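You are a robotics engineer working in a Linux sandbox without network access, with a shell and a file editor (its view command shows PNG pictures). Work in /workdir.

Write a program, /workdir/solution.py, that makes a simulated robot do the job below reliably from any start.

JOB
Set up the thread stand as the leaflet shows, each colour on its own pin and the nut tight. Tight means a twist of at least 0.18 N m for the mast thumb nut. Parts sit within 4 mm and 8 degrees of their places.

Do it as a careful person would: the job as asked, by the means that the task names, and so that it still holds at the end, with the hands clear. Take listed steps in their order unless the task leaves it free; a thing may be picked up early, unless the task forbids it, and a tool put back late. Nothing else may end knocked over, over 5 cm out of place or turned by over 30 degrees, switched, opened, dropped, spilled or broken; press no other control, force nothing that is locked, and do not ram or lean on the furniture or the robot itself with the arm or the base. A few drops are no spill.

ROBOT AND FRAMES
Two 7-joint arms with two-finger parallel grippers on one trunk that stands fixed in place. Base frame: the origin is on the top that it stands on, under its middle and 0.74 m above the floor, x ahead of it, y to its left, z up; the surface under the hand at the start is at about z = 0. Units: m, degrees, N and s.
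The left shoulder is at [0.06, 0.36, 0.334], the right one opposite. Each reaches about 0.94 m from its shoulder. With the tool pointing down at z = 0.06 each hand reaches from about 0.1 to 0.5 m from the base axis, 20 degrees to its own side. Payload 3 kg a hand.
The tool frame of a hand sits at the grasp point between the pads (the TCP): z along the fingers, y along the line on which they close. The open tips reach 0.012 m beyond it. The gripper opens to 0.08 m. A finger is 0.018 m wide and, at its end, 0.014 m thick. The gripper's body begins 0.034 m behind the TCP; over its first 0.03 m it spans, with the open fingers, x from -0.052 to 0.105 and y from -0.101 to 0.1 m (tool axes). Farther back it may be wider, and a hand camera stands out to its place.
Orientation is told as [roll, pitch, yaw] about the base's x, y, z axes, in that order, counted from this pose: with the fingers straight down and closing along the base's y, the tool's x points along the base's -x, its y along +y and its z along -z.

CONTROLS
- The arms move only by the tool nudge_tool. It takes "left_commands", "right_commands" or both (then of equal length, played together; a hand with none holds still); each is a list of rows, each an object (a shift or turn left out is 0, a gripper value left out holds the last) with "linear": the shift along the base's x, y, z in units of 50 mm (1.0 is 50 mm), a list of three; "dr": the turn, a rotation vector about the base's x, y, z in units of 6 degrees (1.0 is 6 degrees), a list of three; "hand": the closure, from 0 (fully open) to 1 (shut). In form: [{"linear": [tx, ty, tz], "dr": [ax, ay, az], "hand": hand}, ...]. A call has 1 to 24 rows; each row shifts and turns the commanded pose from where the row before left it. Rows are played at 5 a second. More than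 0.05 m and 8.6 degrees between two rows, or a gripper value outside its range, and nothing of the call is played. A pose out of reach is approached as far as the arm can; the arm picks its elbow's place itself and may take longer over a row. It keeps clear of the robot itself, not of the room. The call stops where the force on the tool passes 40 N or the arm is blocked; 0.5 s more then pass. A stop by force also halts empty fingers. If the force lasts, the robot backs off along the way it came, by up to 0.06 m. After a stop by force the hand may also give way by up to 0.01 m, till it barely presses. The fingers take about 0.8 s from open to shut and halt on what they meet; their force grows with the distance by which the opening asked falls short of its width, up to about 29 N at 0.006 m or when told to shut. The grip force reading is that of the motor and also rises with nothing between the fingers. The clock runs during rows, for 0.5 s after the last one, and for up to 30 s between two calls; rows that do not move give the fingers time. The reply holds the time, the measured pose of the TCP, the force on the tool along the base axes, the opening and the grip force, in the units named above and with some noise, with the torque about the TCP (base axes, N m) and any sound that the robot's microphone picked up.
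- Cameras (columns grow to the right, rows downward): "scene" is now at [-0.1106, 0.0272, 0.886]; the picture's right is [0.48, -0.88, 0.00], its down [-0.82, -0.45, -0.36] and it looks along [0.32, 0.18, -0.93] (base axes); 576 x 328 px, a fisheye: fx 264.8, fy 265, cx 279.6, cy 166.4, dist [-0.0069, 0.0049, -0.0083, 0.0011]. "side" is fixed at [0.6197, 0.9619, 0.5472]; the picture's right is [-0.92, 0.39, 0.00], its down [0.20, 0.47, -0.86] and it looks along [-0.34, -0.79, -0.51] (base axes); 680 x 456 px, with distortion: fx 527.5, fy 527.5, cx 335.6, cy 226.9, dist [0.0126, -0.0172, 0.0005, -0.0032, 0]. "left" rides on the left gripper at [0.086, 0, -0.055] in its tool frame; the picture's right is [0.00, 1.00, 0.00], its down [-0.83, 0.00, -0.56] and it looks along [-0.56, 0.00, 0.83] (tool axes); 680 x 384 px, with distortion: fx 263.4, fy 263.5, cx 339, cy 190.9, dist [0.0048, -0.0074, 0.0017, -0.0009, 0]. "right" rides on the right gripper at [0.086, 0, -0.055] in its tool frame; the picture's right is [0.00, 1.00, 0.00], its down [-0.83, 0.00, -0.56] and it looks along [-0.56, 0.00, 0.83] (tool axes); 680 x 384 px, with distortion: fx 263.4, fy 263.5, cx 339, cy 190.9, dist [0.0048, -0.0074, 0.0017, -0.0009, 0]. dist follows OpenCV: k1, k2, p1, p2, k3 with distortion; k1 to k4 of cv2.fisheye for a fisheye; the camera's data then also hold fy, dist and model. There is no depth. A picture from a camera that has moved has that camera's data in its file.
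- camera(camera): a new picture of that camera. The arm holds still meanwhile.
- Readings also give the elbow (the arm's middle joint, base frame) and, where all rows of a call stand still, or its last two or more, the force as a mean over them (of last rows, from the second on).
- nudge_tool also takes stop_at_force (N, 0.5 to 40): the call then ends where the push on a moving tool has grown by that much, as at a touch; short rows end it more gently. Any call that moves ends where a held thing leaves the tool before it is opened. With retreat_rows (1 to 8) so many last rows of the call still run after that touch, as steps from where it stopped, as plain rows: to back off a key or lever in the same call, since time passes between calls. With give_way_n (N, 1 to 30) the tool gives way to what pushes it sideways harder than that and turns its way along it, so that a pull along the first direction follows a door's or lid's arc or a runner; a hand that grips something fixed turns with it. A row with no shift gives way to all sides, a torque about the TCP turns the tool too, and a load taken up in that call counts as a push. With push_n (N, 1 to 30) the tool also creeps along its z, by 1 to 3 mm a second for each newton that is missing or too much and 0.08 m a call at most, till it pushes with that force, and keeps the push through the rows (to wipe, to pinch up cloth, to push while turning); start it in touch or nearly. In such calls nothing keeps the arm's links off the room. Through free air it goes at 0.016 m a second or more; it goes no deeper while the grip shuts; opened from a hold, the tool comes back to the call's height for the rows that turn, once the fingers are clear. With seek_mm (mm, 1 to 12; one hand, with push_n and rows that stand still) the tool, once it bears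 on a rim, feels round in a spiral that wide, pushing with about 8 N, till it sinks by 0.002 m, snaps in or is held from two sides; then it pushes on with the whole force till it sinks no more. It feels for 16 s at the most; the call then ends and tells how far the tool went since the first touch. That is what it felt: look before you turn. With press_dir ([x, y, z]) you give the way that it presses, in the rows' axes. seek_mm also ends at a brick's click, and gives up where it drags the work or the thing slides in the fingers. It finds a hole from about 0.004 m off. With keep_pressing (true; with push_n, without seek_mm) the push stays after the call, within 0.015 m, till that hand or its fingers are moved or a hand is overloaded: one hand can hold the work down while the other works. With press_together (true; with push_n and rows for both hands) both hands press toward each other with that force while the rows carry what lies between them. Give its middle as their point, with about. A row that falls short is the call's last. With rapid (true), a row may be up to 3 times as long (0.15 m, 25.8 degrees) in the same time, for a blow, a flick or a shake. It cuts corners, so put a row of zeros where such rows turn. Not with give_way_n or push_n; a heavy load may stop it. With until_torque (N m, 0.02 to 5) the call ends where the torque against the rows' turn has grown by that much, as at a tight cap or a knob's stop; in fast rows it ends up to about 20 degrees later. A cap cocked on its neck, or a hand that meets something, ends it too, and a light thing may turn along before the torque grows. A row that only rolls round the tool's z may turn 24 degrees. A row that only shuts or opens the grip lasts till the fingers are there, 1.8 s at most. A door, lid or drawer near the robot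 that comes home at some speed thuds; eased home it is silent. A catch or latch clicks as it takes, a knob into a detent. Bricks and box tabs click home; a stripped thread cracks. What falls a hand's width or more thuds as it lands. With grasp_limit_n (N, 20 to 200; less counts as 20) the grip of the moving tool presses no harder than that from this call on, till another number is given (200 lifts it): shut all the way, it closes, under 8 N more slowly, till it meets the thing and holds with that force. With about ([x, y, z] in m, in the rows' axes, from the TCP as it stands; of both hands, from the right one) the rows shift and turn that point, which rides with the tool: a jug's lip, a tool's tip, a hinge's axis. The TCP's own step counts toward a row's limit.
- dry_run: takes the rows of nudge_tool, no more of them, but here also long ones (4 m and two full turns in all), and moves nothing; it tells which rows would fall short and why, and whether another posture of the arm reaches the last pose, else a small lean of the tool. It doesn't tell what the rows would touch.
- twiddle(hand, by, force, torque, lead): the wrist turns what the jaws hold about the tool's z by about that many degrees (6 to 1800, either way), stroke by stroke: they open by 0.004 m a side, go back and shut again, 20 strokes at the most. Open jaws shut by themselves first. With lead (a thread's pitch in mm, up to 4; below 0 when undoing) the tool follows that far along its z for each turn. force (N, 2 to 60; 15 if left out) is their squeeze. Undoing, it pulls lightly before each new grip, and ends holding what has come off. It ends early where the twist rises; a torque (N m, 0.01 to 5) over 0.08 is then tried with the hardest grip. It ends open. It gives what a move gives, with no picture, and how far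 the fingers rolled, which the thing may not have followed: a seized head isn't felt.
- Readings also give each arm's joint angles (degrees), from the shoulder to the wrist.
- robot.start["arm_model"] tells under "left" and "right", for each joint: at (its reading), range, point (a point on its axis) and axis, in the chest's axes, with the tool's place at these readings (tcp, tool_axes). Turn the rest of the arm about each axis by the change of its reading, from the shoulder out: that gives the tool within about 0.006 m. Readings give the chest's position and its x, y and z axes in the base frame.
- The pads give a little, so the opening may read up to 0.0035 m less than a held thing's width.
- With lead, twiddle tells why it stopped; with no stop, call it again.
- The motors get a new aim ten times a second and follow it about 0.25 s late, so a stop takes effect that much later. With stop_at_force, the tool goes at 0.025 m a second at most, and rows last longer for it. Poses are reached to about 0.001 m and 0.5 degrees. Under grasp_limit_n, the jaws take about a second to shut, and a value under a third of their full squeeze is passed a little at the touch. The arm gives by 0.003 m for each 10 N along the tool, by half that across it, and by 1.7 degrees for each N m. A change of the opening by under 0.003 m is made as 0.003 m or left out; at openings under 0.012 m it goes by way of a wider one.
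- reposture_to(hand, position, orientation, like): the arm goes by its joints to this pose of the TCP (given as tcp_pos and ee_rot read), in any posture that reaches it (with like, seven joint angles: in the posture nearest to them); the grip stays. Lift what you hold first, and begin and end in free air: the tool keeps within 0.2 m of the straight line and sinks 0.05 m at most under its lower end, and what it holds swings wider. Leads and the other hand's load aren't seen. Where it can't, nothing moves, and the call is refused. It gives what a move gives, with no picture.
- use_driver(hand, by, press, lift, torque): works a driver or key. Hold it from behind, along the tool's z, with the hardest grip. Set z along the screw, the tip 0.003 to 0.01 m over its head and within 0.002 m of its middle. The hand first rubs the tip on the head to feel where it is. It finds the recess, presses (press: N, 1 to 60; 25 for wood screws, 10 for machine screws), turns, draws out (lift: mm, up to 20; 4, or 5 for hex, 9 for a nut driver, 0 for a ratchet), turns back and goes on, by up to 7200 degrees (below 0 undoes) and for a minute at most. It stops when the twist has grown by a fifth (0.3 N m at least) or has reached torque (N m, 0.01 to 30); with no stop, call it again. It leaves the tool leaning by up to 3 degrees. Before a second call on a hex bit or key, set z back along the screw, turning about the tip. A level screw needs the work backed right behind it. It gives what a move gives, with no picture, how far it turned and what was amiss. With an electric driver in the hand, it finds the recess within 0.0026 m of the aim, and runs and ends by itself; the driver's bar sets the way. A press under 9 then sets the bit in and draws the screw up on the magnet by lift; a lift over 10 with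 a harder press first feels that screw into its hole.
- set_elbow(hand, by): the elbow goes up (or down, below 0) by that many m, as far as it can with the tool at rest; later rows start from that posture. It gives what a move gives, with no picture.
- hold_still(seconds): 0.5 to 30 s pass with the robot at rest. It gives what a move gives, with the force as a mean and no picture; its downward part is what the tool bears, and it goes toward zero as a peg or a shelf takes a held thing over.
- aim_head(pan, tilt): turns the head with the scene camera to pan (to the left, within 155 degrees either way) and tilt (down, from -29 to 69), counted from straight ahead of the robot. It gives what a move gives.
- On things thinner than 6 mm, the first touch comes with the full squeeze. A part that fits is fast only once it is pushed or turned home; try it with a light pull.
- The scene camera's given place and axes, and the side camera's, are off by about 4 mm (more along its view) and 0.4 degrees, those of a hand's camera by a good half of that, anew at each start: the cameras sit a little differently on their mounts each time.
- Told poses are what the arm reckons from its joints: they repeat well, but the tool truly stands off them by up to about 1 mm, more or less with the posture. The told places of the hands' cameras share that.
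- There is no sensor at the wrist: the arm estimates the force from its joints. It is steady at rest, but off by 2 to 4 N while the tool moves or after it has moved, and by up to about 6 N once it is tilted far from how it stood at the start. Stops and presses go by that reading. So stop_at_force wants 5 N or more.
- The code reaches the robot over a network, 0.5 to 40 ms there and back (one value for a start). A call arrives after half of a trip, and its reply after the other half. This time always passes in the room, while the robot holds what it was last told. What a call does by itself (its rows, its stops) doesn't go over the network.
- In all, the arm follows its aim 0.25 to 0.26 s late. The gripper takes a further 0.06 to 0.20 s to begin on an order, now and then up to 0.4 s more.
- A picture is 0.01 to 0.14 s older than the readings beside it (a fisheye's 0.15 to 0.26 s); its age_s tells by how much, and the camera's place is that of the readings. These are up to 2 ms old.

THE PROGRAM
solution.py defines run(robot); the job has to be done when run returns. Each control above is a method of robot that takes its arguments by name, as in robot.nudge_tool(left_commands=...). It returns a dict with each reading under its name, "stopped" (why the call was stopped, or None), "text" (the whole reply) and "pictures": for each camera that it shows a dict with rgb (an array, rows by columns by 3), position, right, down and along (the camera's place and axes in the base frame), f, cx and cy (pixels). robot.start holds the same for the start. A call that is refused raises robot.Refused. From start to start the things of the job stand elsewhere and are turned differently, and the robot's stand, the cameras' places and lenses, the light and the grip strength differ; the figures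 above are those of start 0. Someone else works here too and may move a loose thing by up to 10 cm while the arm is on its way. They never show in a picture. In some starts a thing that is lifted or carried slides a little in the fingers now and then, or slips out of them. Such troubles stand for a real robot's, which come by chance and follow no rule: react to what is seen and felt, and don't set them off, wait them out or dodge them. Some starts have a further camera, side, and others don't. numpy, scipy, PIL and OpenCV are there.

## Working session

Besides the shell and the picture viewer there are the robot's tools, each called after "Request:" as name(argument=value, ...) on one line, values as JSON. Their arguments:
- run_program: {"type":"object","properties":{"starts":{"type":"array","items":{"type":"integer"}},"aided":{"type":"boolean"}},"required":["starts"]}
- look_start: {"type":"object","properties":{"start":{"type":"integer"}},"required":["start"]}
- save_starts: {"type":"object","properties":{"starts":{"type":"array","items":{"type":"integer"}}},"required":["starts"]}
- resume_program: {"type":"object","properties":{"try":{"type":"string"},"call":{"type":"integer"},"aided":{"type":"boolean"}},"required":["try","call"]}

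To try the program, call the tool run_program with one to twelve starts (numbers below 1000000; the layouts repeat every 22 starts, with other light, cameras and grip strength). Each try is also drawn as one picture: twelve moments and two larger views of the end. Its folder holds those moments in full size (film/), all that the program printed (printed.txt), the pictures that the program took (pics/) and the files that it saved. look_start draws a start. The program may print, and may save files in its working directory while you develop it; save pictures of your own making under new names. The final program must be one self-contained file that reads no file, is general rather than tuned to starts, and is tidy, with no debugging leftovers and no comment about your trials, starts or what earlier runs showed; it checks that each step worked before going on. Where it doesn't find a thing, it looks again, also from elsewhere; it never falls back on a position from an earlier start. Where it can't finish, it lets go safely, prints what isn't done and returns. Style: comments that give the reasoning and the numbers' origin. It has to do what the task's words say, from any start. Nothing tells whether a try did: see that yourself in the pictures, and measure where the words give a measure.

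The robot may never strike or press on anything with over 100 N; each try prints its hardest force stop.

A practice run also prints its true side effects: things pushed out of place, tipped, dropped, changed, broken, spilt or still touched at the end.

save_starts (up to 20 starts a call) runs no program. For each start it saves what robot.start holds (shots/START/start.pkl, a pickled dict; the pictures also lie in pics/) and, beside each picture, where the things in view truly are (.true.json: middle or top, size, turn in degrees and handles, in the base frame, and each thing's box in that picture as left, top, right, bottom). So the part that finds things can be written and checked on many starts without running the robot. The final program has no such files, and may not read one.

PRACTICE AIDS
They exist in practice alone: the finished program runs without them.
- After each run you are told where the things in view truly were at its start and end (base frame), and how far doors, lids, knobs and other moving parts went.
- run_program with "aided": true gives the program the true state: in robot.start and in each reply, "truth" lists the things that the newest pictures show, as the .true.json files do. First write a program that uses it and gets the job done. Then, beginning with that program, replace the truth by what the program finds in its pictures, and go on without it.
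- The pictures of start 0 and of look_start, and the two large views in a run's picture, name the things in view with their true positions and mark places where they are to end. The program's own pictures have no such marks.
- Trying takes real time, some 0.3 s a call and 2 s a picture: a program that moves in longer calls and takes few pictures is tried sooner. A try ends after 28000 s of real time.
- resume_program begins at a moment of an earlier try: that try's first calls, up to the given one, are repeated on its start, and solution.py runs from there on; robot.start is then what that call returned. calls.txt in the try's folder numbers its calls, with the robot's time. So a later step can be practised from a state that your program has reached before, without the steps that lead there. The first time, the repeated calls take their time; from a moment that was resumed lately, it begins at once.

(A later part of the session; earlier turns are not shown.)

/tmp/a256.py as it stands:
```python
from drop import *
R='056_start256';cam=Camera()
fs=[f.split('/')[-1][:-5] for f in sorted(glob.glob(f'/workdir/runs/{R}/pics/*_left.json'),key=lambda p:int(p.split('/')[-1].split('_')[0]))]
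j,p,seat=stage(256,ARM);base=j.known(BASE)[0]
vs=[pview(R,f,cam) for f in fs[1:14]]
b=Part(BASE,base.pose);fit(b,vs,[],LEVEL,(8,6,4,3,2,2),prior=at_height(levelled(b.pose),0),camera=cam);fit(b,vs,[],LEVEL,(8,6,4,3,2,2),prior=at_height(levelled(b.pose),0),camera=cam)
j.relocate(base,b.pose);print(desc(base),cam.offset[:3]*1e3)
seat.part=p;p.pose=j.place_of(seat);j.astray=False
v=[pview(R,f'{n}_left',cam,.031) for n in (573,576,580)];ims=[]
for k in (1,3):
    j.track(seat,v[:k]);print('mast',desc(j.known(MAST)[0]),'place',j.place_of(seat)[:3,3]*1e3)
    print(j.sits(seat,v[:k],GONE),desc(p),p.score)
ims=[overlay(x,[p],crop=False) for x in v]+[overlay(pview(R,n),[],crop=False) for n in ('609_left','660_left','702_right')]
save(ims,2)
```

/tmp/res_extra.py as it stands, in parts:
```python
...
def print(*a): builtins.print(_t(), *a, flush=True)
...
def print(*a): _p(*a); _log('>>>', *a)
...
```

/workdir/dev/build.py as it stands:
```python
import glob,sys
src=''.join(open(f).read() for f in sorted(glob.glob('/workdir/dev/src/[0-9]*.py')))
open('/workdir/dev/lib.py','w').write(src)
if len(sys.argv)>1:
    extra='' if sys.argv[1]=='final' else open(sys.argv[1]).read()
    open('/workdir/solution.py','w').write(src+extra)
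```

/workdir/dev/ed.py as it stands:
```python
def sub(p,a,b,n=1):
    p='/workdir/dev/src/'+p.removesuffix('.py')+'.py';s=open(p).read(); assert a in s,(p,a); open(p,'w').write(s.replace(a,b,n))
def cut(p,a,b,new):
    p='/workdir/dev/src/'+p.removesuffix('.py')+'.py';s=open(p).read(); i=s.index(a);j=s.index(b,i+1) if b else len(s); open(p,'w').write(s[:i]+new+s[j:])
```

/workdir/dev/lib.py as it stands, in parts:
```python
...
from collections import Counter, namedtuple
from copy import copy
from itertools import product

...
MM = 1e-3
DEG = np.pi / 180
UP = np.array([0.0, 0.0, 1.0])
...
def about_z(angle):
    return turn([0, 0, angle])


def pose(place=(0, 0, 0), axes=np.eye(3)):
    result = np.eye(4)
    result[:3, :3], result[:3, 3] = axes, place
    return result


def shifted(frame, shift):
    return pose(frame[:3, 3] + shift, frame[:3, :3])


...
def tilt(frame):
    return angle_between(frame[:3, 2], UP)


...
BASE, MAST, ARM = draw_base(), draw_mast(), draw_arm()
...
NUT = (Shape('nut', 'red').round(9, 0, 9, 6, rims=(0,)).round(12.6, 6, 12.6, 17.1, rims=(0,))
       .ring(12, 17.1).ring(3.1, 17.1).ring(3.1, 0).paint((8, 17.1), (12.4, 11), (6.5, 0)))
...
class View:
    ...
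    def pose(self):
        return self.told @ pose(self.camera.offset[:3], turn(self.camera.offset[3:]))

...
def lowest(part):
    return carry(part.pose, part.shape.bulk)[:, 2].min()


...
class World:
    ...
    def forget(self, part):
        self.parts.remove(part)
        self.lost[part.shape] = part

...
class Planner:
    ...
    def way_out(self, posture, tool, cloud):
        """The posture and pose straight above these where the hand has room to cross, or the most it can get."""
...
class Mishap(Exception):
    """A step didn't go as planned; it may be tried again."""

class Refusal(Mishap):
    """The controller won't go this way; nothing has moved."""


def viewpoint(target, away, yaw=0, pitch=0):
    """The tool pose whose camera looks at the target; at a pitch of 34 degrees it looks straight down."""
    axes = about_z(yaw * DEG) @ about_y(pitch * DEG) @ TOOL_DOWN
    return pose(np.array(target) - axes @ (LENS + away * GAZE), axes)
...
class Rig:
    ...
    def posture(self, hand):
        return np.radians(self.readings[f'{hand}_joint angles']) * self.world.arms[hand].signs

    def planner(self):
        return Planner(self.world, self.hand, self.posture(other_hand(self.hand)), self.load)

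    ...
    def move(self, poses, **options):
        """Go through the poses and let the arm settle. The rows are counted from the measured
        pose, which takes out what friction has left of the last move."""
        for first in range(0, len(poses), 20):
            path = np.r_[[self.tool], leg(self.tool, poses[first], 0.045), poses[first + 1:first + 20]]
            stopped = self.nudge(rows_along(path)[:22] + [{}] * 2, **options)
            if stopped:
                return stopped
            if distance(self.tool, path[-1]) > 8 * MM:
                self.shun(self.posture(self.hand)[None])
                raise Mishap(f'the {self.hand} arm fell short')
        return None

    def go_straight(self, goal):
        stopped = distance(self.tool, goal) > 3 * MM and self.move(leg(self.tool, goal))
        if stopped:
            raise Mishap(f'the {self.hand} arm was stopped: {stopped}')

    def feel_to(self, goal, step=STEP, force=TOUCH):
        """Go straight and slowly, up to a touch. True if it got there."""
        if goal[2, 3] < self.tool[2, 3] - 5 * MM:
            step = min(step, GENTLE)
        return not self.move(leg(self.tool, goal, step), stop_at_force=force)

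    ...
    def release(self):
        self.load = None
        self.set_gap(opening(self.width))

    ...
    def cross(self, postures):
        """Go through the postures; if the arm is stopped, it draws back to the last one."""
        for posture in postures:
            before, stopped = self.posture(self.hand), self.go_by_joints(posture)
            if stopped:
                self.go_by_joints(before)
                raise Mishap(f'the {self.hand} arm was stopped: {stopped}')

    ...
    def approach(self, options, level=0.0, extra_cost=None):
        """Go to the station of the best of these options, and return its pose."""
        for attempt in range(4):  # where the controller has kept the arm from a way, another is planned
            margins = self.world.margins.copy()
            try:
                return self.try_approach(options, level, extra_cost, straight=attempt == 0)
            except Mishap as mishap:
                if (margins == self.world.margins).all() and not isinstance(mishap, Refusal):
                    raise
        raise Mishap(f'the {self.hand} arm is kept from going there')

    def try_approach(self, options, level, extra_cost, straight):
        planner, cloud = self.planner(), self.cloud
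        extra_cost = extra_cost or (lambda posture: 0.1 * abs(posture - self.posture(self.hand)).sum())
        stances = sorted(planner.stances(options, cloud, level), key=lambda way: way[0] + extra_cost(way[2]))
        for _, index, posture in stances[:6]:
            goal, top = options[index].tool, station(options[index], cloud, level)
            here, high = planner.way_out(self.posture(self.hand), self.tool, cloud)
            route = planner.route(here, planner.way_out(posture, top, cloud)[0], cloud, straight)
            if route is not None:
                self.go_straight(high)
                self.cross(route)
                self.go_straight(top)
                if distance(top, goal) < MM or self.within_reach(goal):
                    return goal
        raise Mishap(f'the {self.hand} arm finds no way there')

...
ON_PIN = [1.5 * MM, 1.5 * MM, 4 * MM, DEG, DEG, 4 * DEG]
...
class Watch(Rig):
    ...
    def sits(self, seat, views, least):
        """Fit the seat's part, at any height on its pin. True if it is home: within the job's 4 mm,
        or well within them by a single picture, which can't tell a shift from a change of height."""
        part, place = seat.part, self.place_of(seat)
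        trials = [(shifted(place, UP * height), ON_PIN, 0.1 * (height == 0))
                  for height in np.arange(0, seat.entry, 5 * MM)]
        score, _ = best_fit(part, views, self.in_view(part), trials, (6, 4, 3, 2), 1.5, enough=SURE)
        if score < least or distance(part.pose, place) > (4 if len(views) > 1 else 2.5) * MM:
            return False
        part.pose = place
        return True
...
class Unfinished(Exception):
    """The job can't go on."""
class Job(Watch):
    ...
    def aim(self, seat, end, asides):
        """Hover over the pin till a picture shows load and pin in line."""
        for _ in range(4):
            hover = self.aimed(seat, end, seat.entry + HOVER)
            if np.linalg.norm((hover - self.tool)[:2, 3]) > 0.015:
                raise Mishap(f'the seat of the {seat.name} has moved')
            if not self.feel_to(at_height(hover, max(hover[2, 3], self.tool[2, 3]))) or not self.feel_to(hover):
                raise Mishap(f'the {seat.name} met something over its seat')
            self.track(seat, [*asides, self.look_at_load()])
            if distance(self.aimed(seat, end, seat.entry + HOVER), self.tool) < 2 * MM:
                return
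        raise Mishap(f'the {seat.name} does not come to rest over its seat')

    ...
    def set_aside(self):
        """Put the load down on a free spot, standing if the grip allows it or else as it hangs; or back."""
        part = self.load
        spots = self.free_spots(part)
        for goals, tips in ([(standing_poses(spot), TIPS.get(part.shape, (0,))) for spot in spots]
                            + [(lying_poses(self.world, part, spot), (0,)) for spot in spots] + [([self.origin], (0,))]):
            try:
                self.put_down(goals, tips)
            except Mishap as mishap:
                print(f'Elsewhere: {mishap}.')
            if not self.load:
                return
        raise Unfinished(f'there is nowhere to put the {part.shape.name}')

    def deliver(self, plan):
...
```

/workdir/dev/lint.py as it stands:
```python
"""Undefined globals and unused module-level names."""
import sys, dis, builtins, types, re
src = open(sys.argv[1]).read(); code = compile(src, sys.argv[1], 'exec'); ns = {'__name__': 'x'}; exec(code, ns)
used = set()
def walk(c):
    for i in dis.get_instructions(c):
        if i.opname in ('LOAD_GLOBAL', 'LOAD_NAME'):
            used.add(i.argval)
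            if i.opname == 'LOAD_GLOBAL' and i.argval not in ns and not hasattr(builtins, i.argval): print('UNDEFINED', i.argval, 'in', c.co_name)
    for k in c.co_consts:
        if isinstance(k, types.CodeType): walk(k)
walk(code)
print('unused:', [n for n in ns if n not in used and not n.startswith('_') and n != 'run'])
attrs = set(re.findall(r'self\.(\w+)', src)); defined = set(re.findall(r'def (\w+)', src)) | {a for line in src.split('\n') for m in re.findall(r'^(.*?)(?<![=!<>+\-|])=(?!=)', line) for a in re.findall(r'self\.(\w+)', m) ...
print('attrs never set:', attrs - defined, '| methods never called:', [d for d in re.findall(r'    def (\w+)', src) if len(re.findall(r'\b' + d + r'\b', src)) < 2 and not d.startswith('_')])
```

```bash
cd /workdir/dev; export OMP_NUM_THREADS=1 PYTHONPATH=$PYTHONPATH:.; python3 - <<'EOF'
from ed import *
sub('9a_watch','''        trials = [(shifted(place, UP * height), ON_PIN, 0.1 * (height == 0))
                  for height in np.arange(0, seat.entry, 5 * MM)]
''','''        yaws = (0, 3, -3, 6, -6) if part.shape is ARM else (0,)  # it has play on the mast, as that has in its socket
        trials = [(place @ pose(UP * height, about_z(yaw * DEG)), ON_PIN, 0.1 * (height == 0))
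                  for height in np.arange(0, seat.entry, 5 * MM) for yaw in yaws]
''')
sub('8_rig','''class Refusal(Mishap):
    """The controller won't go this way; nothing has moved."""
''','''class Refusal(Mishap):
    """The controller won't go this way; nothing has moved."""


class Shortfall(Mishap):
    """The controller has gone only a part of the way."""
''')
sub('8_rig','''                raise Mishap(f'the {self.hand} arm fell short')''','''                raise Shortfall(f'the {self.hand} arm fell short')''')
sub('8_rig','''            here, high = planner.way_out(self.posture(self.hand), self.tool, cloud)
            route = planner.route(here, planner.way_out(posture, top, cloud)[0], cloud, straight)
            if route is not None:
                self.go_straight(high)
                self.cross(route)
''','''            with suppress(Shortfall):  # near the other shoulder, the way has to begin lower down
                self.go_straight(planner.way_out(self.posture(self.hand), self.tool, cloud)[1])
            route = planner.route(self.posture(self.hand), planner.way_out(posture, top, cloud)[0], cloud, straight)
            if route is not None:
                self.cross(route)
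''')
sub('1_geom','''from copy import copy
''','''from contextlib import suppress
from copy import copy
''')
sub('9b_job','''        """Put the load down on a free spot, standing if the grip allows it or else as it hangs; or back."""''',
'''        """Put the load down on a free spot, standing if the grip allows it or else as it hangs; or
        back. If the arm gets to none of these, it lowers the load till that touches, and lets go."""''')
sub('9b_job','''        raise Unfinished(f'there is nowhere to put the {part.shape.name}')
''','''        self.feel_to(shifted(self.tool, -UP * lowest(part)))
        self.release()
        self.world.forget(part)
        self.feel_to(shifted(self.tool, UP * 0.05))
''')
sub('9b_job','''                raise Mishap(f'the seat of the {seat.name} has moved')
''','''                raise Mishap(f'the seat of the {seat.name} has moved')
            if seat.shape is NUT and tilt(hover) < 170 * DEG:  # the wrist couldn't screw it on
                raise Mishap('the nut has tilted in the jaws')
''')
EOF
python3 build.py; python3 lint.py lib.py; timeout 250 python3 /tmp/a256.py; sed -n '/def finish/,/^def run/p' src/9b_job.py; grep -n "def best_fit" -A25 src/*.py
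```

```text
unused: []
attrs never set: set() | methods never called: []
base [ 375.8 -154.4   -0.7] tilt 0.4 yaw -1.0 [ 0.6 -0.9  1.6]
mast mast [ 376.  -154.9   14.1] tilt 0.7 yaw 43.6 place [ 375.  -153.1  190.1]
True guide arm [ 375.  -153.1  190.1] tilt 0.7 yaw 133.6 0.9179830486107668
mast mast [ 374.4 -155.7   12.3] tilt 0.6 yaw 38.8 place [ 375.6 -154.2  188.3]
True guide arm [ 375.6 -154.2  188.3] tilt 0.6 yaw 128.8 0.8933110029749508
    def finish(self):
        """Let go of any load, get both hands clear, and say what isn't done."""
        for action in (self.set_aside, self.park):
            try:
                if self.load or action == self.park:
                    action()
            except (Unfinished, Mishap) as reason:
                print(f'At the end: {reason}.')
        left = [seat.name for seat in self.seats if seat.part is None] + ['tightening the nut'] * (not self.tight)
        print(f'Not done: {", ".join(left)}.' if left else 'The thread stand is set up, and its nut is tight.')


def run(robot):
src/4_search.py:78:def best_fit(part, views, others, trials, reaches=(4, 3, 2, 2), slack=1.0, enough=2.0):
src/4_search.py-79-    """Fit from each (start pose, spread, bonus) and keep the best; returns its support. A middling
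src/4_search.py-80-    fit may have caught a neighbouring edge, so it is enough only after more starts have been tried."""
src/4_search.py-81-    best = None
src/4_search.py-82-    for index, (start, spread, bonus) in enumerate(trials):
src/4_search.py-83-        part.pose = start
src/4_search.py-84-        fit(part, views, others, spread, reaches)
src/4_search.py-85-        score, shown = support(part, views, others, slack)
src/4_search.py-86-        if best is None or score + bonus > best[0]:
src/4_search.py-87-            best = score + bonus, part.pose, score, shown
src/4_search.py-88-        if best[2] > max(enough, 0.92 - 0.025 * index):
src/4_search.py-89-            break
src/4_search.py-90-    _, part.pose, part.score, shown = best
src/4_search.py-91-    return part.score, shown
src/4_search.py-92-
src/4_search.py-93-
src/4_search.py-94-def on_level(part, level, eye):
src/4_search.py-95-    """The part's pose, moved along the line of sight till it rests on that level."""
src/4_search.py-96-    sight = part.middle - eye
src/4_search.py-97-    return shifted(part.pose, sight / sight[2] * (level - lowest(part)))
src/4_search.py-98-
src/4_search.py-99-
src/4_search.py-100-def settle(part, views, others, world):
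src/4_search.py-101-    """Fit a part that rests somewhere. A picture tells little about its distance, and a flat part's
src/4_search.py-102-    rims are easily mixed up into a false tilt; so it is preferred as standing level on a floor."""
src/4_search.py-103-    trials, eye = [(part.pose, RESTING, 0)], views[0].pose[:3, 3]
```

```bash
cd /workdir/dev; export OMP_NUM_THREADS=1 PYTHONPATH=$PYTHONPATH:.; python3 - <<'EOF'
from ed import *
sub('9b_job','''            except (Unfinished, Mishap) as reason:
                print(f'At the end: {reason}.')''','''            except Mishap as mishap:
                print(f'At the end: {mishap}.')''')
EOF
python3 build.py; python3 lint.py lib.py; python3 build.py final; cp ../solution.py solution_057.py; rm -rf src_057; cp -r src src_057; python3 -c "
import sys; sys.path.insert(0,'/workdir'); import solution; print('ok')"; diff solution_056.py solution_057.py
```

```text
unused: []
attrs never set: set() | methods never called: []
ok
12a13
> from contextlib import suppress
1310a1312,1315
> class Shortfall(Mishap):
>     """The controller has gone only a part of the way."""
> 
> 
1396c1401
<                 raise Mishap(f'the {self.hand} arm fell short')
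---
>                 raise Shortfall(f'the {self.hand} arm fell short')
1454,1455c1459,1461
<             here, high = planner.way_out(self.posture(self.hand), self.tool, cloud)
<             route = planner.route(here, planner.way_out(posture, top, cloud)[0], cloud, straight)
---
>             with suppress(Shortfall):  # near the other shoulder, the way has to begin lower down
>                 self.go_straight(planner.way_out(self.posture(self.hand), self.tool, cloud)[1])
>             route = planner.route(self.posture(self.hand), planner.way_out(posture, top, cloud)[0], cloud, straight)
1457d1462
<                 self.go_straight(high)
1744,1745c1749,1751
<         trials = [(shifted(place, UP * height), ON_PIN, 0.1 * (height == 0))
<                   for height in np.arange(0, seat.entry, 5 * MM)]
---
>         yaws = (0, 3, -3, 6, -6) if part.shape is ARM else (0,)  # it has play on the mast, as that has in its socket
>         trials = [(place @ pose(UP * height, about_z(yaw * DEG)), ON_PIN, 0.1 * (height == 0))
>                   for height in np.arange(0, seat.entry, 5 * MM) for yaw in yaws]
2019a2026,2027
>             if seat.shape is NUT and tilt(hover) < 170 * DEG:  # the wrist couldn't screw it on
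>                 raise Mishap('the nut has tilted in the jaws')
2134c2142,2143
<         """Put the load down on a free spot, standing if the grip allows it or else as it hangs; or back."""
---
>         """Put the load down on a free spot, standing if the grip allows it or else as it hangs; or
>         back. If the arm gets to none of these, it lowers the load till that touches, and lets go."""
2145c2154,2157
<         raise Unfinished(f'there is nowhere to put the {part.shape.name}')
---
>         self.feel_to(shifted(self.tool, -UP * lowest(part)))
>         self.release()
>         self.world.forget(part)
>         self.feel_to(shifted(self.tool, UP * 0.05))
2192,2193c2204,2205
<             except (Unfinished, Mishap) as reason:
<                 print(f'At the end: {reason}.')
---
>             except Mishap as mishap:
>                 print(f'At the end: {mishap}.')
```

Request:
run_program(starts=[261,256,266,267,268,269,270,271,272,273,274,275])

```text
start 261: the program ran to its end; ended at 1450 s after 683 calls; force stops 0; side effects: none; picture: runs/057_start261/film.png
truly, at the start (base frame, m): thread stand base middle [0.355, 0.0, 0.045], turned -90.0 degrees; cone pad middle [0.253, -0.162, 0.013], turned -90.0 degrees; cone holder middle [0.42, -0.16, 0.033], turned -90.0 degrees; overlock cone middle [0.391, 0.155, 0.067], turned 32.0 degrees; cone pad middle [0.214, -0.239, 0.013], turned -166.0 degrees; cone holder middle [0.391, -0.241, 0.033], turned -87.0 degrees; overlock cone middle [0.263, 0.268, 0.067], turned -90.0 degrees; cone pad middle [0.225, -0.366, 0.013], turned -104.0 degrees; cone holder middle [0.439, -0.348, 0.033], turned -61.0 degrees; overlock cone middle [0.134, 0.191, 0.059], turned 117.0 degrees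; cone pad middle [0.34, -0.162, 0.013], turned -90.0 degrees; cone holder middle [0.496, -0.2, 0.033], turned -38.0 degrees; overlock cone middle [0.439, 0.294, 0.067], turned -34.0 degrees; square mast middle [0.483, -0.295, 0.118], turned -90.0 degrees; thread guide arm middle [0.32, 0.36, 0.018], turned 0.0 degrees; thread guide arm middle [0.32, 0.41, 0.018], turned 0.0 degrees
truly, at the end (base frame, m): thread stand base middle [0.355, 0.0, 0.045], turned -90.0 degrees; cone pad middle [0.297, -0.057, 0.019], turned -80.0 degrees; cone holder middle [0.297, 0.059, 0.049], turned -60.0 degrees; overlock cone middle [0.413, 0.059, 0.083], turned 21.0 degrees; cone pad middle [0.414, 0.058, 0.019], turned 127.0 degrees; cone holder middle [0.297, -0.058, 0.049], turned -56.0 degrees; overlock cone middle [0.413, -0.056, 0.083], turned -120.0 degrees; cone pad middle [0.414, -0.058, 0.019], turned -112.0 degrees; cone holder middle [0.413, -0.057, 0.049], turned -60.0 degrees; overlock cone middle [0.297, 0.058, 0.083], turned -73.0 degrees; cone pad middle [0.296, 0.058, 0.019], turned -60.0 degrees; cone holder middle [0.413, 0.059, 0.049], turned 2.0 degrees; overlock cone middle [0.297, -0.06, 0.083], turned -62.0 degrees; square mast middle [0.355, 0.0, 0.124], turned -44.0 degrees; thread guide arm middle [0.355, 0.0, 0.217], turned 46.0 degrees; thread guide arm middle [0.355, 0.0, 0.193], turned -43.0 degrees
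Once more: the cone has slipped out of the fingers.
Once more: the cone has slipped out of the fingers.
The thread stand is set up, and its nut is tight.

start 256: the program ran to its end; ended at 1616 s after 710 calls; force stops 0; side effects: none; picture: runs/057_start256/film.png
truly, at the start (base frame, m): thread stand base middle [0.376, -0.155, 0.045], turned -91.0 degrees; cone pad middle [0.253, -0.312, 0.013], turned -90.0 degrees; cone holder middle [0.471, -0.311, 0.033], turned 78.0 degrees; overlock cone middle [0.391, 0.009, 0.067], turned -156.0 degrees; cone pad middle [0.282, -0.416, 0.013], turned 65.0 degrees; cone holder middle [0.415, -0.39, 0.033], turned -90.0 degrees; overlock cone middle [0.24, 0.143, 0.067], turned 150.0 degrees; cone pad middle [0.146, -0.515, 0.005], turned -138.0 degrees; cone holder middle [0.41, -0.458, 0.033], turned -165.0 degrees; overlock cone middle [0.169, 0.016, 0.059], turned 89.0 degrees; cone pad middle [0.34, -0.312, 0.013], turned -90.0 degrees; cone holder middle [0.485, -0.392, 0.033], turned 138.0 degrees; overlock cone middle [0.435, 0.121, 0.067], turned -6.0 degrees; square mast middle [0.483, -0.445, 0.118], turned -90.0 degrees; thread guide arm middle [0.32, 0.21, 0.018], turned 0.0 degrees; thread guide arm middle [0.32, 0.26, 0.018], turned 0.0 degrees
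truly, at the end (base frame, m): thread stand base middle [0.376, -0.155, 0.045], turned -91.0 degrees; cone pad middle [0.435, -0.098, 0.019], turned -162.0 degrees; cone holder middle [0.316, -0.212, 0.049], turned 37.0 degrees; overlock cone middle [0.434, -0.098, 0.083], turned 153.0 degrees; cone pad middle [0.317, -0.212, 0.019], turned 104.0 degrees; cone holder middle [0.319, -0.096, 0.049], turned -111.0 degrees; overlock cone middle [0.432, -0.215, 0.083], turned 160.0 degrees; cone pad middle [0.432, -0.214, 0.019], turned 1.0 degrees; cone holder middle [0.436, -0.099, 0.049], turned -117.0 degrees; overlock cone middle [0.319, -0.096, 0.083], turned -151.0 degrees; cone pad middle [0.319, -0.096, 0.019], turned -53.0 degrees; cone holder middle [0.433, -0.215, 0.049], turned 158.0 degrees; overlock cone middle [0.316, -0.212, 0.083], turned -108.0 degrees; square mast middle [0.376, -0.155, 0.124], turned -46.0 degrees; thread guide arm middle [0.376, -0.155, 0.193], turned -45.0 degrees; thread guide arm middle [0.32, 0.26, 0.018], turned 0.0 degrees
Once more: things have changed round a pad.
Once more: things have changed round a pad.
Once more: no way is found to take a spacer.
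Once more: no way is found to take a spacer.
Once more: no way is found to take a spacer.
Once more: no way is found to take a spacer.
Once more: no way is found to take a spacer.
Once more: a spacer is not where it was.
Once more: things have changed round a spacer.
Once more: things have changed round a spacer.
Once more: no way is found to take a spacer.
Once more: things have changed round a spacer.
Once more: things have changed round a spacer.
Once more: no way is found to take a spacer.
Once more: a spacer is not where it was.
Stopping: the tries are used up.
Not done: spacer, upper guide arm, nut, tightening the nut.

start 266: the program ran to its end; ended at 1341 s after 621 calls; force stops 0; side effects: none; picture: runs/057_start266/film.png
truly, at the start (base frame, m): thread stand base middle [0.355, -0.05, 0.045], turned -90.0 degrees; cone pad middle [0.253, -0.212, 0.013], turned -90.0 degrees; cone holder middle [0.479, -0.395, 0.033], turned 156.0 degrees; overlock cone middle [0.446, 0.107, 0.067], turned 6.0 degrees; cone pad middle [0.232, -0.3, 0.013], turned 135.0 degrees; cone holder middle [0.415, -0.29, 0.033], turned -90.0 degrees; overlock cone middle [0.185, 0.22, 0.059], turned 143.0 degrees; cone pad middle [0.222, -0.39, 0.013], turned 88.0 degrees; cone holder middle [0.387, -0.358, 0.033], turned 87.0 degrees; overlock cone middle [0.246, 0.126, 0.067], turned -11.0 degrees; cone pad middle [0.339, -0.243, 0.013], turned -3.0 degrees; cone holder middle [0.469, -0.195, 0.033], turned -162.0 degrees; overlock cone middle [0.383, 0.193, 0.067], turned 89.0 degrees; square mast middle [0.483, -0.345, 0.118], turned -90.0 degrees; thread guide arm middle [0.32, 0.31, 0.018], turned 0.0 degrees; thread guide arm middle [0.32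, 0.36, 0.018], turned 0.0 degrees
truly, at the end (base frame, m): thread stand base middle [0.355, -0.05, 0.045], turned -90.0 degrees; cone pad middle [0.298, 0.009, 0.019], turned -90.0 degrees; cone holder middle [0.413, -0.107, 0.049], turned -154.0 degrees; overlock cone middle [0.413, 0.008, 0.083], turned -5.0 degrees; cone pad middle [0.414, 0.008, 0.019], turned 14.0 degrees; cone holder middle [0.297, 0.009, 0.049], turned -50.0 degrees; overlock cone middle [0.412, -0.108, 0.083], turned -168.0 degrees; cone pad middle [0.414, -0.108, 0.019], turned 96.0 degrees; cone holder middle [0.297, -0.107, 0.049], turned 138.0 degrees; overlock cone middle [0.297, 0.008, 0.083], turned -20.0 degrees; cone pad middle [0.297, -0.107, 0.019], turned -4.0 degrees; cone holder middle [0.413, 0.008, 0.049], turned -141.0 degrees; overlock cone middle [0.297, -0.108, 0.083], turned -21.0 degrees; square mast middle [0.355, -0.05, 0.124], turned -45.0 degrees; thread guide arm middle [0.355, -0.05, 0.193], turned -47.0 degrees; thread guide arm middle [0.355, -0.05, 0.217], turned 43.0 degrees
Once more: things have changed round a pad.
The thread stand is set up, and its nut is tight.

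start 267: the program ran to its end; ended at 1337 s after 692 calls; force stops 0; side effects: none; picture: runs/057_start267/film.png
truly, at the start (base frame, m): thread stand base middle [0.355, -0.05, 0.045], turned -90.0 degrees; cone pad middle [0.253, -0.212, 0.013], turned -90.0 degrees; cone holder middle [0.42, -0.21, 0.033], turned -90.0 degrees; overlock cone middle [0.376, 0.242, 0.067], turned 177.0 degrees; cone pad middle [0.22, -0.299, 0.013], turned 140.0 degrees; cone holder middle [0.426, -0.331, 0.033], turned -109.0 degrees; overlock cone middle [0.263, 0.218, 0.067], turned -90.0 degrees; cone pad middle [0.212, -0.398, 0.012], turned 111.0 degrees; cone holder middle [0.437, -0.403, 0.033], turned 147.0 degrees; overlock cone middle [0.117, 0.118, 0.059], turned 107.0 degrees; cone pad middle [0.34, -0.212, 0.013], turned -90.0 degrees; cone holder middle [0.485, -0.26, 0.033], turned -90.0 degrees; overlock cone middle [0.45, 0.109, 0.067], turned 61.0 degrees; square mast middle [0.483, -0.345, 0.118], turned -90.0 degrees; thread guide arm middle [0.32, 0.31, 0.018], turned 0.0 degrees; thread guide arm middle [0.32, 0.36, 0.018], turned 0.0 degrees
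truly, at the end (base frame, m): thread stand base middle [0.355, -0.05, 0.045], turned -90.0 degrees; cone pad middle [0.297, -0.107, 0.019], turned -80.0 degrees; cone holder middle [0.297, 0.008, 0.049], turned -50.0 degrees; overlock cone middle [0.413, 0.008, 0.083], turned 157.0 degrees; cone pad middle [0.414, 0.008, 0.019], turned 104.0 degrees; cone holder middle [0.413, 0.008, 0.049], turned -9.0 degrees; overlock cone middle [0.413, -0.108, 0.083], turned -91.0 degrees; cone pad middle [0.414, -0.108, 0.019], turned 27.0 degrees; cone holder middle [0.412, -0.108, 0.049], turned 127.0 degrees; overlock cone middle [0.296, 0.007, 0.083], turned 47.0 degrees; cone pad middle [0.297, 0.007, 0.019], turned -63.0 degrees; cone holder middle [0.296, -0.108, 0.049], turned -61.0 degrees; overlock cone middle [0.297, -0.108, 0.083], turned -40.0 degrees; square mast middle [0.355, -0.05, 0.124], turned -45.0 degrees; thread guide arm middle [0.355, -0.05, 0.193], turned -45.0 degrees; thread guide arm middle [0.355, -0.05, 0.217], turned 45.0 degrees
Once more: the jaws did not get hold of a nut.
Once more: a nut is not where it was.
Once more: no way is found to take a nut.
Once more: no way is found to take a nut.
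Once more: no way is found to take a nut.
Once more: no way is found to take a nut.
Once more: no way is found to take a nut.
Once more: no way is found to take a nut.
Once more: no way is found to take a nut.
Once more: no way is found to take a nut.
Once more: no way is found to take a nut.
Once more: no way is found to take a nut.
Once more: no way is found to take a nut.
Stopping: the tries are used up.
Not done: nut, tightening the nut.

start 268: the program ran to its end; ended at 1584 s after 730 calls; force stops 0; side effects: none; picture: runs/057_start268/film.png
truly, at the start (base frame, m): thread stand base middle [0.416, 0.143, 0.045], turned -91.0 degrees; cone pad middle [0.22, -0.001, 0.013], turned 4.0 degrees; cone holder middle [0.42, -0.01, 0.033], turned -90.0 degrees; overlock cone middle [0.345, 0.338, 0.067], turned -91.0 degrees; cone pad middle [0.343, -0.095, 0.013], turned -79.0 degrees; cone holder middle [0.415, -0.09, 0.033], turned -90.0 degrees; overlock cone middle [0.27, 0.444, 0.067], turned 114.0 degrees; cone pad middle [0.148, -0.191, 0.005], turned -31.0 degrees; cone holder middle [0.45, -0.193, 0.033], turned 158.0 degrees; overlock cone middle [0.251, 0.34, 0.067], turned -91.0 degrees; cone pad middle [0.34, -0.012, 0.013], turned -90.0 degrees; cone holder middle [0.485, -0.06, 0.033], turned -90.0 degrees; overlock cone middle [0.38, 0.429, 0.067], turned -27.0 degrees; square mast middle [0.483, -0.145, 0.118], turned -90.0 degrees; thread guide arm middle [0.312, 0.527, 0.018], turned -1.0 degrees; thread guide arm middle [0.313, 0.577, 0.018], turned -1.0 degrees
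truly, at the end (base frame, m): thread stand base middle [0.417, 0.143, 0.045], turned -91.0 degrees; cone pad middle [0.357, 0.086, 0.019], turned -1.0 degrees; cone holder middle [0.358, 0.086, 0.049], turned -80.0 degrees; overlock cone middle [0.476, 0.2, 0.083], turned -13.0 degrees; cone pad middle [0.359, 0.201, 0.019], turned -57.0 degrees; cone holder middle [0.359, 0.203, 0.049], turned -71.0 degrees; overlock cone middle [0.473, 0.083, 0.083], turned -7.0 degrees; cone pad middle [0.474, 0.084, 0.019], turned 19.0 degrees; cone holder middle [0.473, 0.085, 0.049], turned -104.0 degrees; overlock cone middle [0.359, 0.202, 0.083], turned 8.0 degrees; cone pad middle [0.475, 0.201, 0.019], turned -52.0 degrees; cone holder middle [0.475, 0.2, 0.049], turned -60.0 degrees; overlock cone middle [0.358, 0.086, 0.083], turned 21.0 degrees; square mast middle [0.416, 0.143, 0.124], turned -45.0 degrees; thread guide arm middle [0.416, 0.143, 0.193], turned -45.0 degrees; thread guide arm middle [0.416, 0.143, 0.217], turned 45.0 degrees
Once more: things have changed round a pad.
Once more: the guide arm has slipped out of the fingers.
Once more: the hand met something on its way down to a guide arm.
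Once more: things have changed round a guide arm.
Once more: the guide arm has slipped out of the fingers.
Once more: the hand met something on its way down to a guide arm.
Once more: the hand met something on its way down to a guide arm.
Once more: the hand met something on its way down to a guide arm.
The thread stand is set up, and its nut is tight.

start 269: the program ran to its end; ended at 1528 s after 699 calls; force stops 0; side effects: none; picture: runs/057_start269/film.png
truly, at the start (base frame, m): thread stand base middle [0.355, 0.05, 0.045], turned -90.0 degrees; cone pad middle [0.253, -0.112, 0.013], turned -90.0 degrees; cone holder middle [0.42, -0.11, 0.033], turned -90.0 degrees; overlock cone middle [0.357, 0.222, 0.067], turned -90.0 degrees; cone pad middle [0.253, -0.2, 0.013], turned -90.0 degrees; cone holder middle [0.411, -0.21, 0.033], turned 127.0 degrees; overlock cone middle [0.237, 0.321, 0.067], turned 175.0 degrees; cone pad middle [0.14, -0.221, 0.005], turned -167.0 degrees; cone holder middle [0.461, -0.291, 0.033], turned 86.0 degrees; overlock cone middle [0.273, 0.236, 0.067], turned 163.0 degrees; cone pad middle [0.34, -0.112, 0.013], turned -90.0 degrees; cone holder middle [0.485, -0.16, 0.033], turned -90.0 degrees; overlock cone middle [0.357, 0.318, 0.067], turned -90.0 degrees; square mast middle [0.483, -0.245, 0.118], turned -90.0 degrees; thread guide arm middle [0.32, 0.41, 0.018], turned 0.0 degrees; thread guide arm middle [0.32, 0.46, 0.018], turned 0.0 degrees
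truly, at the end (base frame, m): thread stand base middle [0.355, 0.05, 0.045], turned -90.0 degrees; cone pad middle [0.297, -0.009, 0.019], turned -67.0 degrees; cone holder middle [0.297, 0.109, 0.049], turned -60.0 degrees; overlock cone middle [0.413, 0.108, 0.083], turned -111.0 degrees; cone pad middle [0.413, 0.108, 0.019], turned -79.0 degrees; cone holder middle [0.298, -0.007, 0.049], turned 157.0 degrees; overlock cone middle [0.414, -0.009, 0.083], turned 115.0 degrees; cone pad middle [0.413, -0.007, 0.019], turned -85.0 degrees; cone holder middle [0.413, -0.008, 0.049], turned 136.0 degrees; overlock cone middle [0.296, 0.107, 0.083], turned 138.0 degrees; cone pad middle [0.297, 0.109, 0.019], turned -38.0 degrees; cone holder middle [0.413, 0.109, 0.049], turned -60.0 degrees; overlock cone middle [0.296, -0.008, 0.083], turned -161.0 degrees; square mast middle [0.355, 0.05, 0.124], turned -47.0 degrees; thread guide arm middle [0.355, 0.05, 0.217], turned -138.0 degrees; thread guide arm middle [0.355, 0.05, 0.193], turned -48.0 degrees
Once more: the pad has slipped out of the fingers.
Once more: things have changed round a pad.
Once more: the cone has slipped out of the fingers.
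The thread stand is set up, and its nut is tight.

start 270: the program ran to its end; ended at 1592 s after 708 calls; force stops 0; side effects: none; picture: runs/057_start270/film.png
truly, at the start (base frame, m): thread stand base middle [0.356, -0.004, 0.045], turned -91.0 degrees; cone pad middle [0.168, -0.212, 0.005], turned -93.0 degrees; cone holder middle [0.42, -0.16, 0.033], turned -90.0 degrees; overlock cone middle [0.357, 0.172, 0.067], turned -90.0 degrees; cone pad middle [0.253, -0.25, 0.013], turned -90.0 degrees; cone holder middle [0.459, -0.23, 0.033], turned -18.0 degrees; overlock cone middle [0.132, 0.241, 0.059], turned -128.0 degrees; cone pad middle [0.253, -0.338, 0.013], turned -90.0 degrees; cone holder middle [0.431, -0.309, 0.033], turned 168.0 degrees; overlock cone middle [0.264, 0.194, 0.067], turned -76.0 degrees; cone pad middle [0.34, -0.162, 0.013], turned -90.0 degrees; cone holder middle [0.34, -0.344, 0.033], turned -179.0 degrees; overlock cone middle [0.444, 0.197, 0.067], turned -161.0 degrees; square mast middle [0.483, -0.295, 0.118], turned -90.0 degrees; thread guide arm middle [0.32, 0.36, 0.018], turned 0.0 degrees; thread guide arm middle [0.32, 0.41, 0.018], turned 0.0 degrees
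truly, at the end (base frame, m): thread stand base middle [0.353, -0.008, 0.045], turned -88.0 degrees; cone pad middle [0.41, 0.052, 0.019], turned -52.0 degrees; cone holder middle [0.294, 0.049, 0.049], turned -58.0 degrees; overlock cone middle [0.41, 0.053, 0.083], turned -99.0 degrees; cone pad middle [0.297, -0.067, 0.019], turned -59.0 degrees; cone holder middle [0.297, -0.067, 0.049], turned 14.0 degrees; overlock cone middle [0.413, -0.064, 0.083], turned -176.0 degrees; cone pad middle [0.413, -0.064, 0.019], turned -117.0 degrees; cone holder middle [0.412, -0.064, 0.049], turned 151.0 degrees; overlock cone middle [0.294, 0.048, 0.083], turned -94.0 degrees; cone pad middle [0.293, 0.048, 0.019], turned -58.0 degrees; cone holder middle [0.41, 0.052, 0.049], turned -147.0 degrees; overlock cone middle [0.297, -0.067, 0.083], turned 90.0 degrees; square mast middle [0.353, -0.007, 0.124], turned -43.0 degrees; thread guide arm middle [0.353, -0.007, 0.217], turned 42.0 degrees; thread guide arm middle [0.353, -0.007, 0.193], turned -46.0 degrees
Once more: a nut is not where it was.
The thread stand is set up, and its nut is tight.

start 271: the program ran to its end; ended at 1434 s after 664 calls; force stops 0; side effects: none; picture: runs/057_start271/film.png
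truly, at the start (base frame, m): thread stand base middle [0.384, -0.145, 0.045], turned -88.0 degrees; cone pad middle [0.253, -0.312, 0.013], turned -90.0 degrees; cone holder middle [0.42, -0.31, 0.033], turned -90.0 degrees; overlock cone middle [0.455, 0.098, 0.067], turned 127.0 degrees; cone pad middle [0.253, -0.4, 0.013], turned -90.0 degrees; cone holder middle [0.415, -0.39, 0.033], turned -90.0 degrees; overlock cone middle [0.145, 0.149, 0.059], turned -105.0 degrees; cone pad middle [0.157, -0.465, 0.005], turned 135.0 degrees; cone holder middle [0.474, -0.509, 0.033], turned -89.0 degrees; overlock cone middle [0.138, 0.022, 0.059], turned -169.0 degrees; cone pad middle [0.34, -0.312, 0.013], turned -90.0 degrees; cone holder middle [0.485, -0.36, 0.033], turned -90.0 degrees; overlock cone middle [0.357, 0.118, 0.067], turned -90.0 degrees; square mast middle [0.483, -0.445, 0.118], turned -90.0 degrees; thread guide arm middle [0.32, 0.21, 0.018], turned 0.0 degrees; thread guide arm middle [0.32, 0.26, 0.018], turned 0.0 degrees
truly, at the end (base frame, m): thread stand base middle [0.384, -0.145, 0.045], turned -88.0 degrees; cone pad middle [0.328, -0.205, 0.019], turned -59.0 degrees; cone holder middle [0.328, -0.205, 0.049], turned -68.0 degrees; overlock cone middle [0.44, -0.085, 0.083], turned 106.0 degrees; cone pad middle [0.44, -0.086, 0.019], turned -9.0 degrees; cone holder middle [0.324, -0.089, 0.049], turned -88.0 degrees; overlock cone middle [0.444, -0.2, 0.083], turned -103.0 degrees; cone pad middle [0.445, -0.201, 0.019], turned -147.0 degrees; cone holder middle [0.444, -0.201, 0.049], turned -47.0 degrees; overlock cone middle [0.324, -0.088, 0.083], turned -47.0 degrees; cone pad middle [0.324, -0.089, 0.019], turned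 -29.0 degrees; cone holder middle [0.44, -0.085, 0.049], turned -57.0 degrees; overlock cone middle [0.327, -0.205, 0.083], turned -179.0 degrees; square mast middle [0.384, -0.145, 0.124], turned -43.0 degrees; thread guide arm middle [0.384, -0.145, 0.193], turned -44.0 degrees; thread guide arm middle [0.384, -0.145, 0.217], turned 44.0 degrees
Once more: a pad is not where it was.
The thread stand is set up, and its nut is tight.

start 272: the program ran to its end; ended at 1402 s after 641 calls; force stops 0; side effects: none; picture: runs/057_start272/film.png
truly, at the start (base frame, m): thread stand base middle [0.352, -0.145, 0.045], turned -91.0 degrees; cone pad middle [0.253, -0.312, 0.013], turned -90.0 degrees; cone holder middle [0.42, -0.31, 0.033], turned -90.0 degrees; overlock cone middle [0.394, 0.009, 0.067], turned -171.0 degrees; cone pad middle [0.253, -0.4, 0.013], turned -90.0 degrees; cone holder middle [0.415, -0.39, 0.033], turned -90.0 degrees; overlock cone middle [0.263, 0.118, 0.067], turned -90.0 degrees; cone pad middle [0.14, -0.52, 0.005], turned 34.0 degrees; cone holder middle [0.451, -0.503, 0.033], turned 149.0 degrees; overlock cone middle [0.141, 0.053, 0.059], turned 106.0 degrees; cone pad middle [0.34, -0.312, 0.013], turned -90.0 degrees; cone holder middle [0.485, -0.36, 0.033], turned -90.0 degrees; overlock cone middle [0.44, 0.136, 0.067], turned -153.0 degrees; square mast middle [0.483, -0.445, 0.118], turned -90.0 degrees; thread guide arm middle [0.32, 0.21, 0.018], turned 0.0 degrees; thread guide arm middle [0.32, 0.26, 0.018], turned 0.0 degrees
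truly, at the end (base frame, m): thread stand base middle [0.352, -0.145, 0.045], turned -91.0 degrees; cone pad middle [0.293, -0.202, 0.019], turned -51.0 degrees; cone holder middle [0.293, -0.201, 0.049], turned -51.0 degrees; overlock cone middle [0.41, -0.087, 0.083], turned -112.0 degrees; cone pad middle [0.411, -0.088, 0.019], turned -123.0 degrees; cone holder middle [0.296, -0.085, 0.049], turned -111.0 degrees; overlock cone middle [0.409, -0.204, 0.083], turned -111.0 degrees; cone pad middle [0.409, -0.204, 0.019], turned 35.0 degrees; cone holder middle [0.409, -0.204, 0.049], turned -142.0 degrees; overlock cone middle [0.295, -0.086, 0.083], turned -135.0 degrees; cone pad middle [0.296, -0.086, 0.019], turned -89.0 degrees; cone holder middle [0.411, -0.087, 0.049], turned -91.0 degrees; overlock cone middle [0.293, -0.201, 0.083], turned 107.0 degrees; square mast middle [0.352, -0.145, 0.124], turned -47.0 degrees; thread guide arm middle [0.352, -0.145, 0.193], turned -47.0 degrees; thread guide arm middle [0.352, -0.145, 0.217], turned 48.0 degrees
The thread stand is set up, and its nut is tight.

start 273: the program ran to its end; ended at 1469 s after 701 calls; force stops 0; side effects: none; picture: runs/057_start273/film.png
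truly, at the start (base frame, m): thread stand base middle [0.369, 0.149, 0.045], turned -91.0 degrees; cone pad middle [0.253, -0.012, 0.013], turned -90.0 degrees; cone holder middle [0.42, -0.01, 0.033], turned -90.0 degrees; overlock cone middle [0.375, 0.306, 0.067], turned 4.0 degrees; cone pad middle [0.253, -0.1, 0.013], turned -90.0 degrees; cone holder middle [0.415, -0.09, 0.033], turned -90.0 degrees; overlock cone middle [0.222, 0.422, 0.067], turned -17.0 degrees; cone pad middle [0.148, -0.217, 0.005], turned -91.0 degrees; cone holder middle [0.415, -0.185, 0.033], turned -90.0 degrees; overlock cone middle [0.276, 0.321, 0.067], turned -1.0 degrees; cone pad middle [0.34, -0.012, 0.013], turned -90.0 degrees; cone holder middle [0.335, -0.104, 0.033], turned -160.0 degrees; overlock cone middle [0.472, 0.363, 0.067], turned 48.0 degrees; square mast middle [0.483, -0.145, 0.118], turned -90.0 degrees; thread guide arm middle [0.325, 0.509, 0.018], turned -1.0 degrees; thread guide arm middle [0.326, 0.559, 0.018], turned -1.0 degrees
truly, at the end (base frame, m): thread stand base middle [0.369, 0.149, 0.045], turned -91.0 degrees; cone pad middle [0.31, 0.092, 0.019], turned -91.0 degrees; cone holder middle [0.428, 0.206, 0.049], turned -8.0 degrees; overlock cone middle [0.426, 0.208, 0.083], turned -8.0 degrees; cone pad middle [0.428, 0.206, 0.019], turned -121.0 degrees; cone holder middle [0.313, 0.208, 0.049], turned -71.0 degrees; overlock cone middle [0.43, 0.091, 0.083], turned -128.0 degrees; cone pad middle [0.426, 0.09, 0.019], turned -15.0 degrees; cone holder middle [0.427, 0.09, 0.049], turned -71.0 degrees; overlock cone middle [0.313, 0.208, 0.083], turned 108.0 degrees; cone pad middle [0.313, 0.208, 0.019], turned -111.0 degrees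; cone holder middle [0.31, 0.093, 0.049], turned -147.0 degrees; overlock cone middle [0.309, 0.092, 0.083], turned -93.0 degrees; square mast middle [0.369, 0.149, 0.124], turned -47.0 degrees; thread guide arm middle [0.37, 0.149, 0.217], turned 43.0 degrees; thread guide arm middle [0.37, 0.149, 0.193], turned -47.0 degrees
Once more: the holder has slipped out of the fingers.
The thread stand is set up, and its nut is tight.

start 274: the program ran to its end; ended at 1451 s after 683 calls; force stops 0; side effects: none; picture: runs/057_start274/film.png
truly, at the start (base frame, m): thread stand base middle [0.267, -0.055, 0.045], turned 180.0 degrees; cone pad middle [0.253, -0.212, 0.013], turned -90.0 degrees; cone holder middle [0.42, -0.21, 0.033], turned -90.0 degrees; overlock cone middle [0.378, 0.104, 0.067], turned 142.0 degrees; cone pad middle [0.217, -0.298, 0.013], turned 128.0 degrees; cone holder middle [0.415, -0.29, 0.033], turned -90.0 degrees; overlock cone middle [0.257, 0.24, 0.067], turned -156.0 degrees; cone pad middle [0.253, -0.388, 0.013], turned -90.0 degrees; cone holder middle [0.398, -0.375, 0.033], turned -117.0 degrees; overlock cone middle [0.089, 0.167, 0.059], turned 68.0 degrees; cone pad middle [0.337, -0.254, 0.013], turned -40.0 degrees; cone holder middle [0.485, -0.26, 0.033], turned -90.0 degrees; overlock cone middle [0.482, 0.201, 0.067], turned 22.0 degrees; square mast middle [0.483, -0.345, 0.118], turned -90.0 degrees; thread guide arm middle [0.32, 0.31, 0.018], turned 0.0 degrees; thread guide arm middle [0.32, 0.36, 0.018], turned 0.0 degrees
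truly, at the end (base frame, m): thread stand base middle [0.267, -0.055, 0.045], turned 180.0 degrees; cone pad middle [0.325, 0.004, 0.019], turned -70.0 degrees; cone holder middle [0.325, 0.004, 0.049], turned -60.0 degrees; overlock cone middle [0.324, -0.113, 0.083], turned 121.0 degrees; cone pad middle [0.325, -0.114, 0.019], turned 166.0 degrees; cone holder middle [0.209, 0.004, 0.049], turned -40.0 degrees; overlock cone middle [0.208, -0.113, 0.083], turned 64.0 degrees; cone pad middle [0.209, -0.112, 0.019], turned -13.0 degrees; cone holder middle [0.209, -0.113, 0.049], turned -168.0 degrees; overlock cone middle [0.326, 0.003, 0.083], turned -73.0 degrees; cone pad middle [0.209, 0.003, 0.019], turned -39.0 degrees; cone holder middle [0.324, -0.113, 0.049], turned -58.0 degrees; overlock cone middle [0.209, 0.003, 0.083], turned 11.0 degrees; square mast middle [0.267, -0.055, 0.124], turned -47.0 degrees; thread guide arm middle [0.267, -0.055, 0.193], turned -137.0 degrees; thread guide arm middle [0.267, -0.055, 0.217], turned -48.0 degrees
Once more: things have changed round a pad.
The thread stand is set up, and its nut is tight.

start 275: the program ran to its end; ended at 1433 s after 661 calls; force stops 0; side effects: none; picture: runs/057_start275/film.png
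truly, at the start (base frame, m): thread stand base middle [0.412, -0.005, 0.045], turned 1.0 degrees; cone pad middle [0.253, -0.162, 0.013], turned -90.0 degrees; cone holder middle [0.42, -0.16, 0.033], turned -90.0 degrees; overlock cone middle [0.429, 0.163, 0.067], turned -92.0 degrees; cone pad middle [0.228, -0.241, 0.013], turned -180.0 degrees; cone holder middle [0.404, -0.247, 0.033], turned -40.0 degrees; overlock cone middle [0.295, 0.262, 0.067], turned 156.0 degrees; cone pad middle [0.253, -0.338, 0.013], turned -90.0 degrees; cone holder middle [0.396, -0.33, 0.033], turned 44.0 degrees; overlock cone middle [0.157, 0.186, 0.059], turned -48.0 degrees; cone pad middle [0.34, -0.162, 0.013], turned -90.0 degrees; cone holder middle [0.485, -0.21, 0.033], turned -90.0 degrees; overlock cone middle [0.418, 0.268, 0.067], turned -125.0 degrees; square mast middle [0.483, -0.295, 0.118], turned -90.0 degrees; thread guide arm middle [0.32, 0.36, 0.018], turned 0.0 degrees; thread guide arm middle [0.32, 0.41, 0.018], turned 0.0 degrees
truly, at the end (base frame, m): thread stand base middle [0.412, -0.005, 0.045], turned 1.0 degrees; cone pad middle [0.471, -0.062, 0.019], turned -69.0 degrees; cone holder middle [0.472, -0.062, 0.049], turned -79.0 degrees; overlock cone middle [0.352, 0.054, 0.083], turned 5.0 degrees; cone pad middle [0.353, 0.053, 0.019], turned -148.0 degrees; cone holder middle [0.355, -0.064, 0.049], turned -9.0 degrees; overlock cone middle [0.469, 0.054, 0.083], turned -123.0 degrees; cone pad middle [0.47, 0.054, 0.019], turned -100.0 degrees; cone holder middle [0.47, 0.053, 0.049], turned 113.0 degrees; overlock cone middle [0.355, -0.065, 0.083], turned -87.0 degrees; cone pad middle [0.355, -0.064, 0.019], turned -77.0 degrees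; cone holder middle [0.354, 0.052, 0.049], turned -49.0 degrees; overlock cone middle [0.472, -0.064, 0.083], turned -155.0 degrees; square mast middle [0.412, -0.005, 0.124], turned -44.0 degrees; thread guide arm middle [0.412, -0.005, 0.217], turned 136.0 degrees; thread guide arm middle [0.412, -0.005, 0.193], turned 46.0 degrees
Once more: a pad is not where it was.
Once more: the cone does not come free.
Once more: things have changed round a cone.
The thread stand is set up, and its nut is tight.
```

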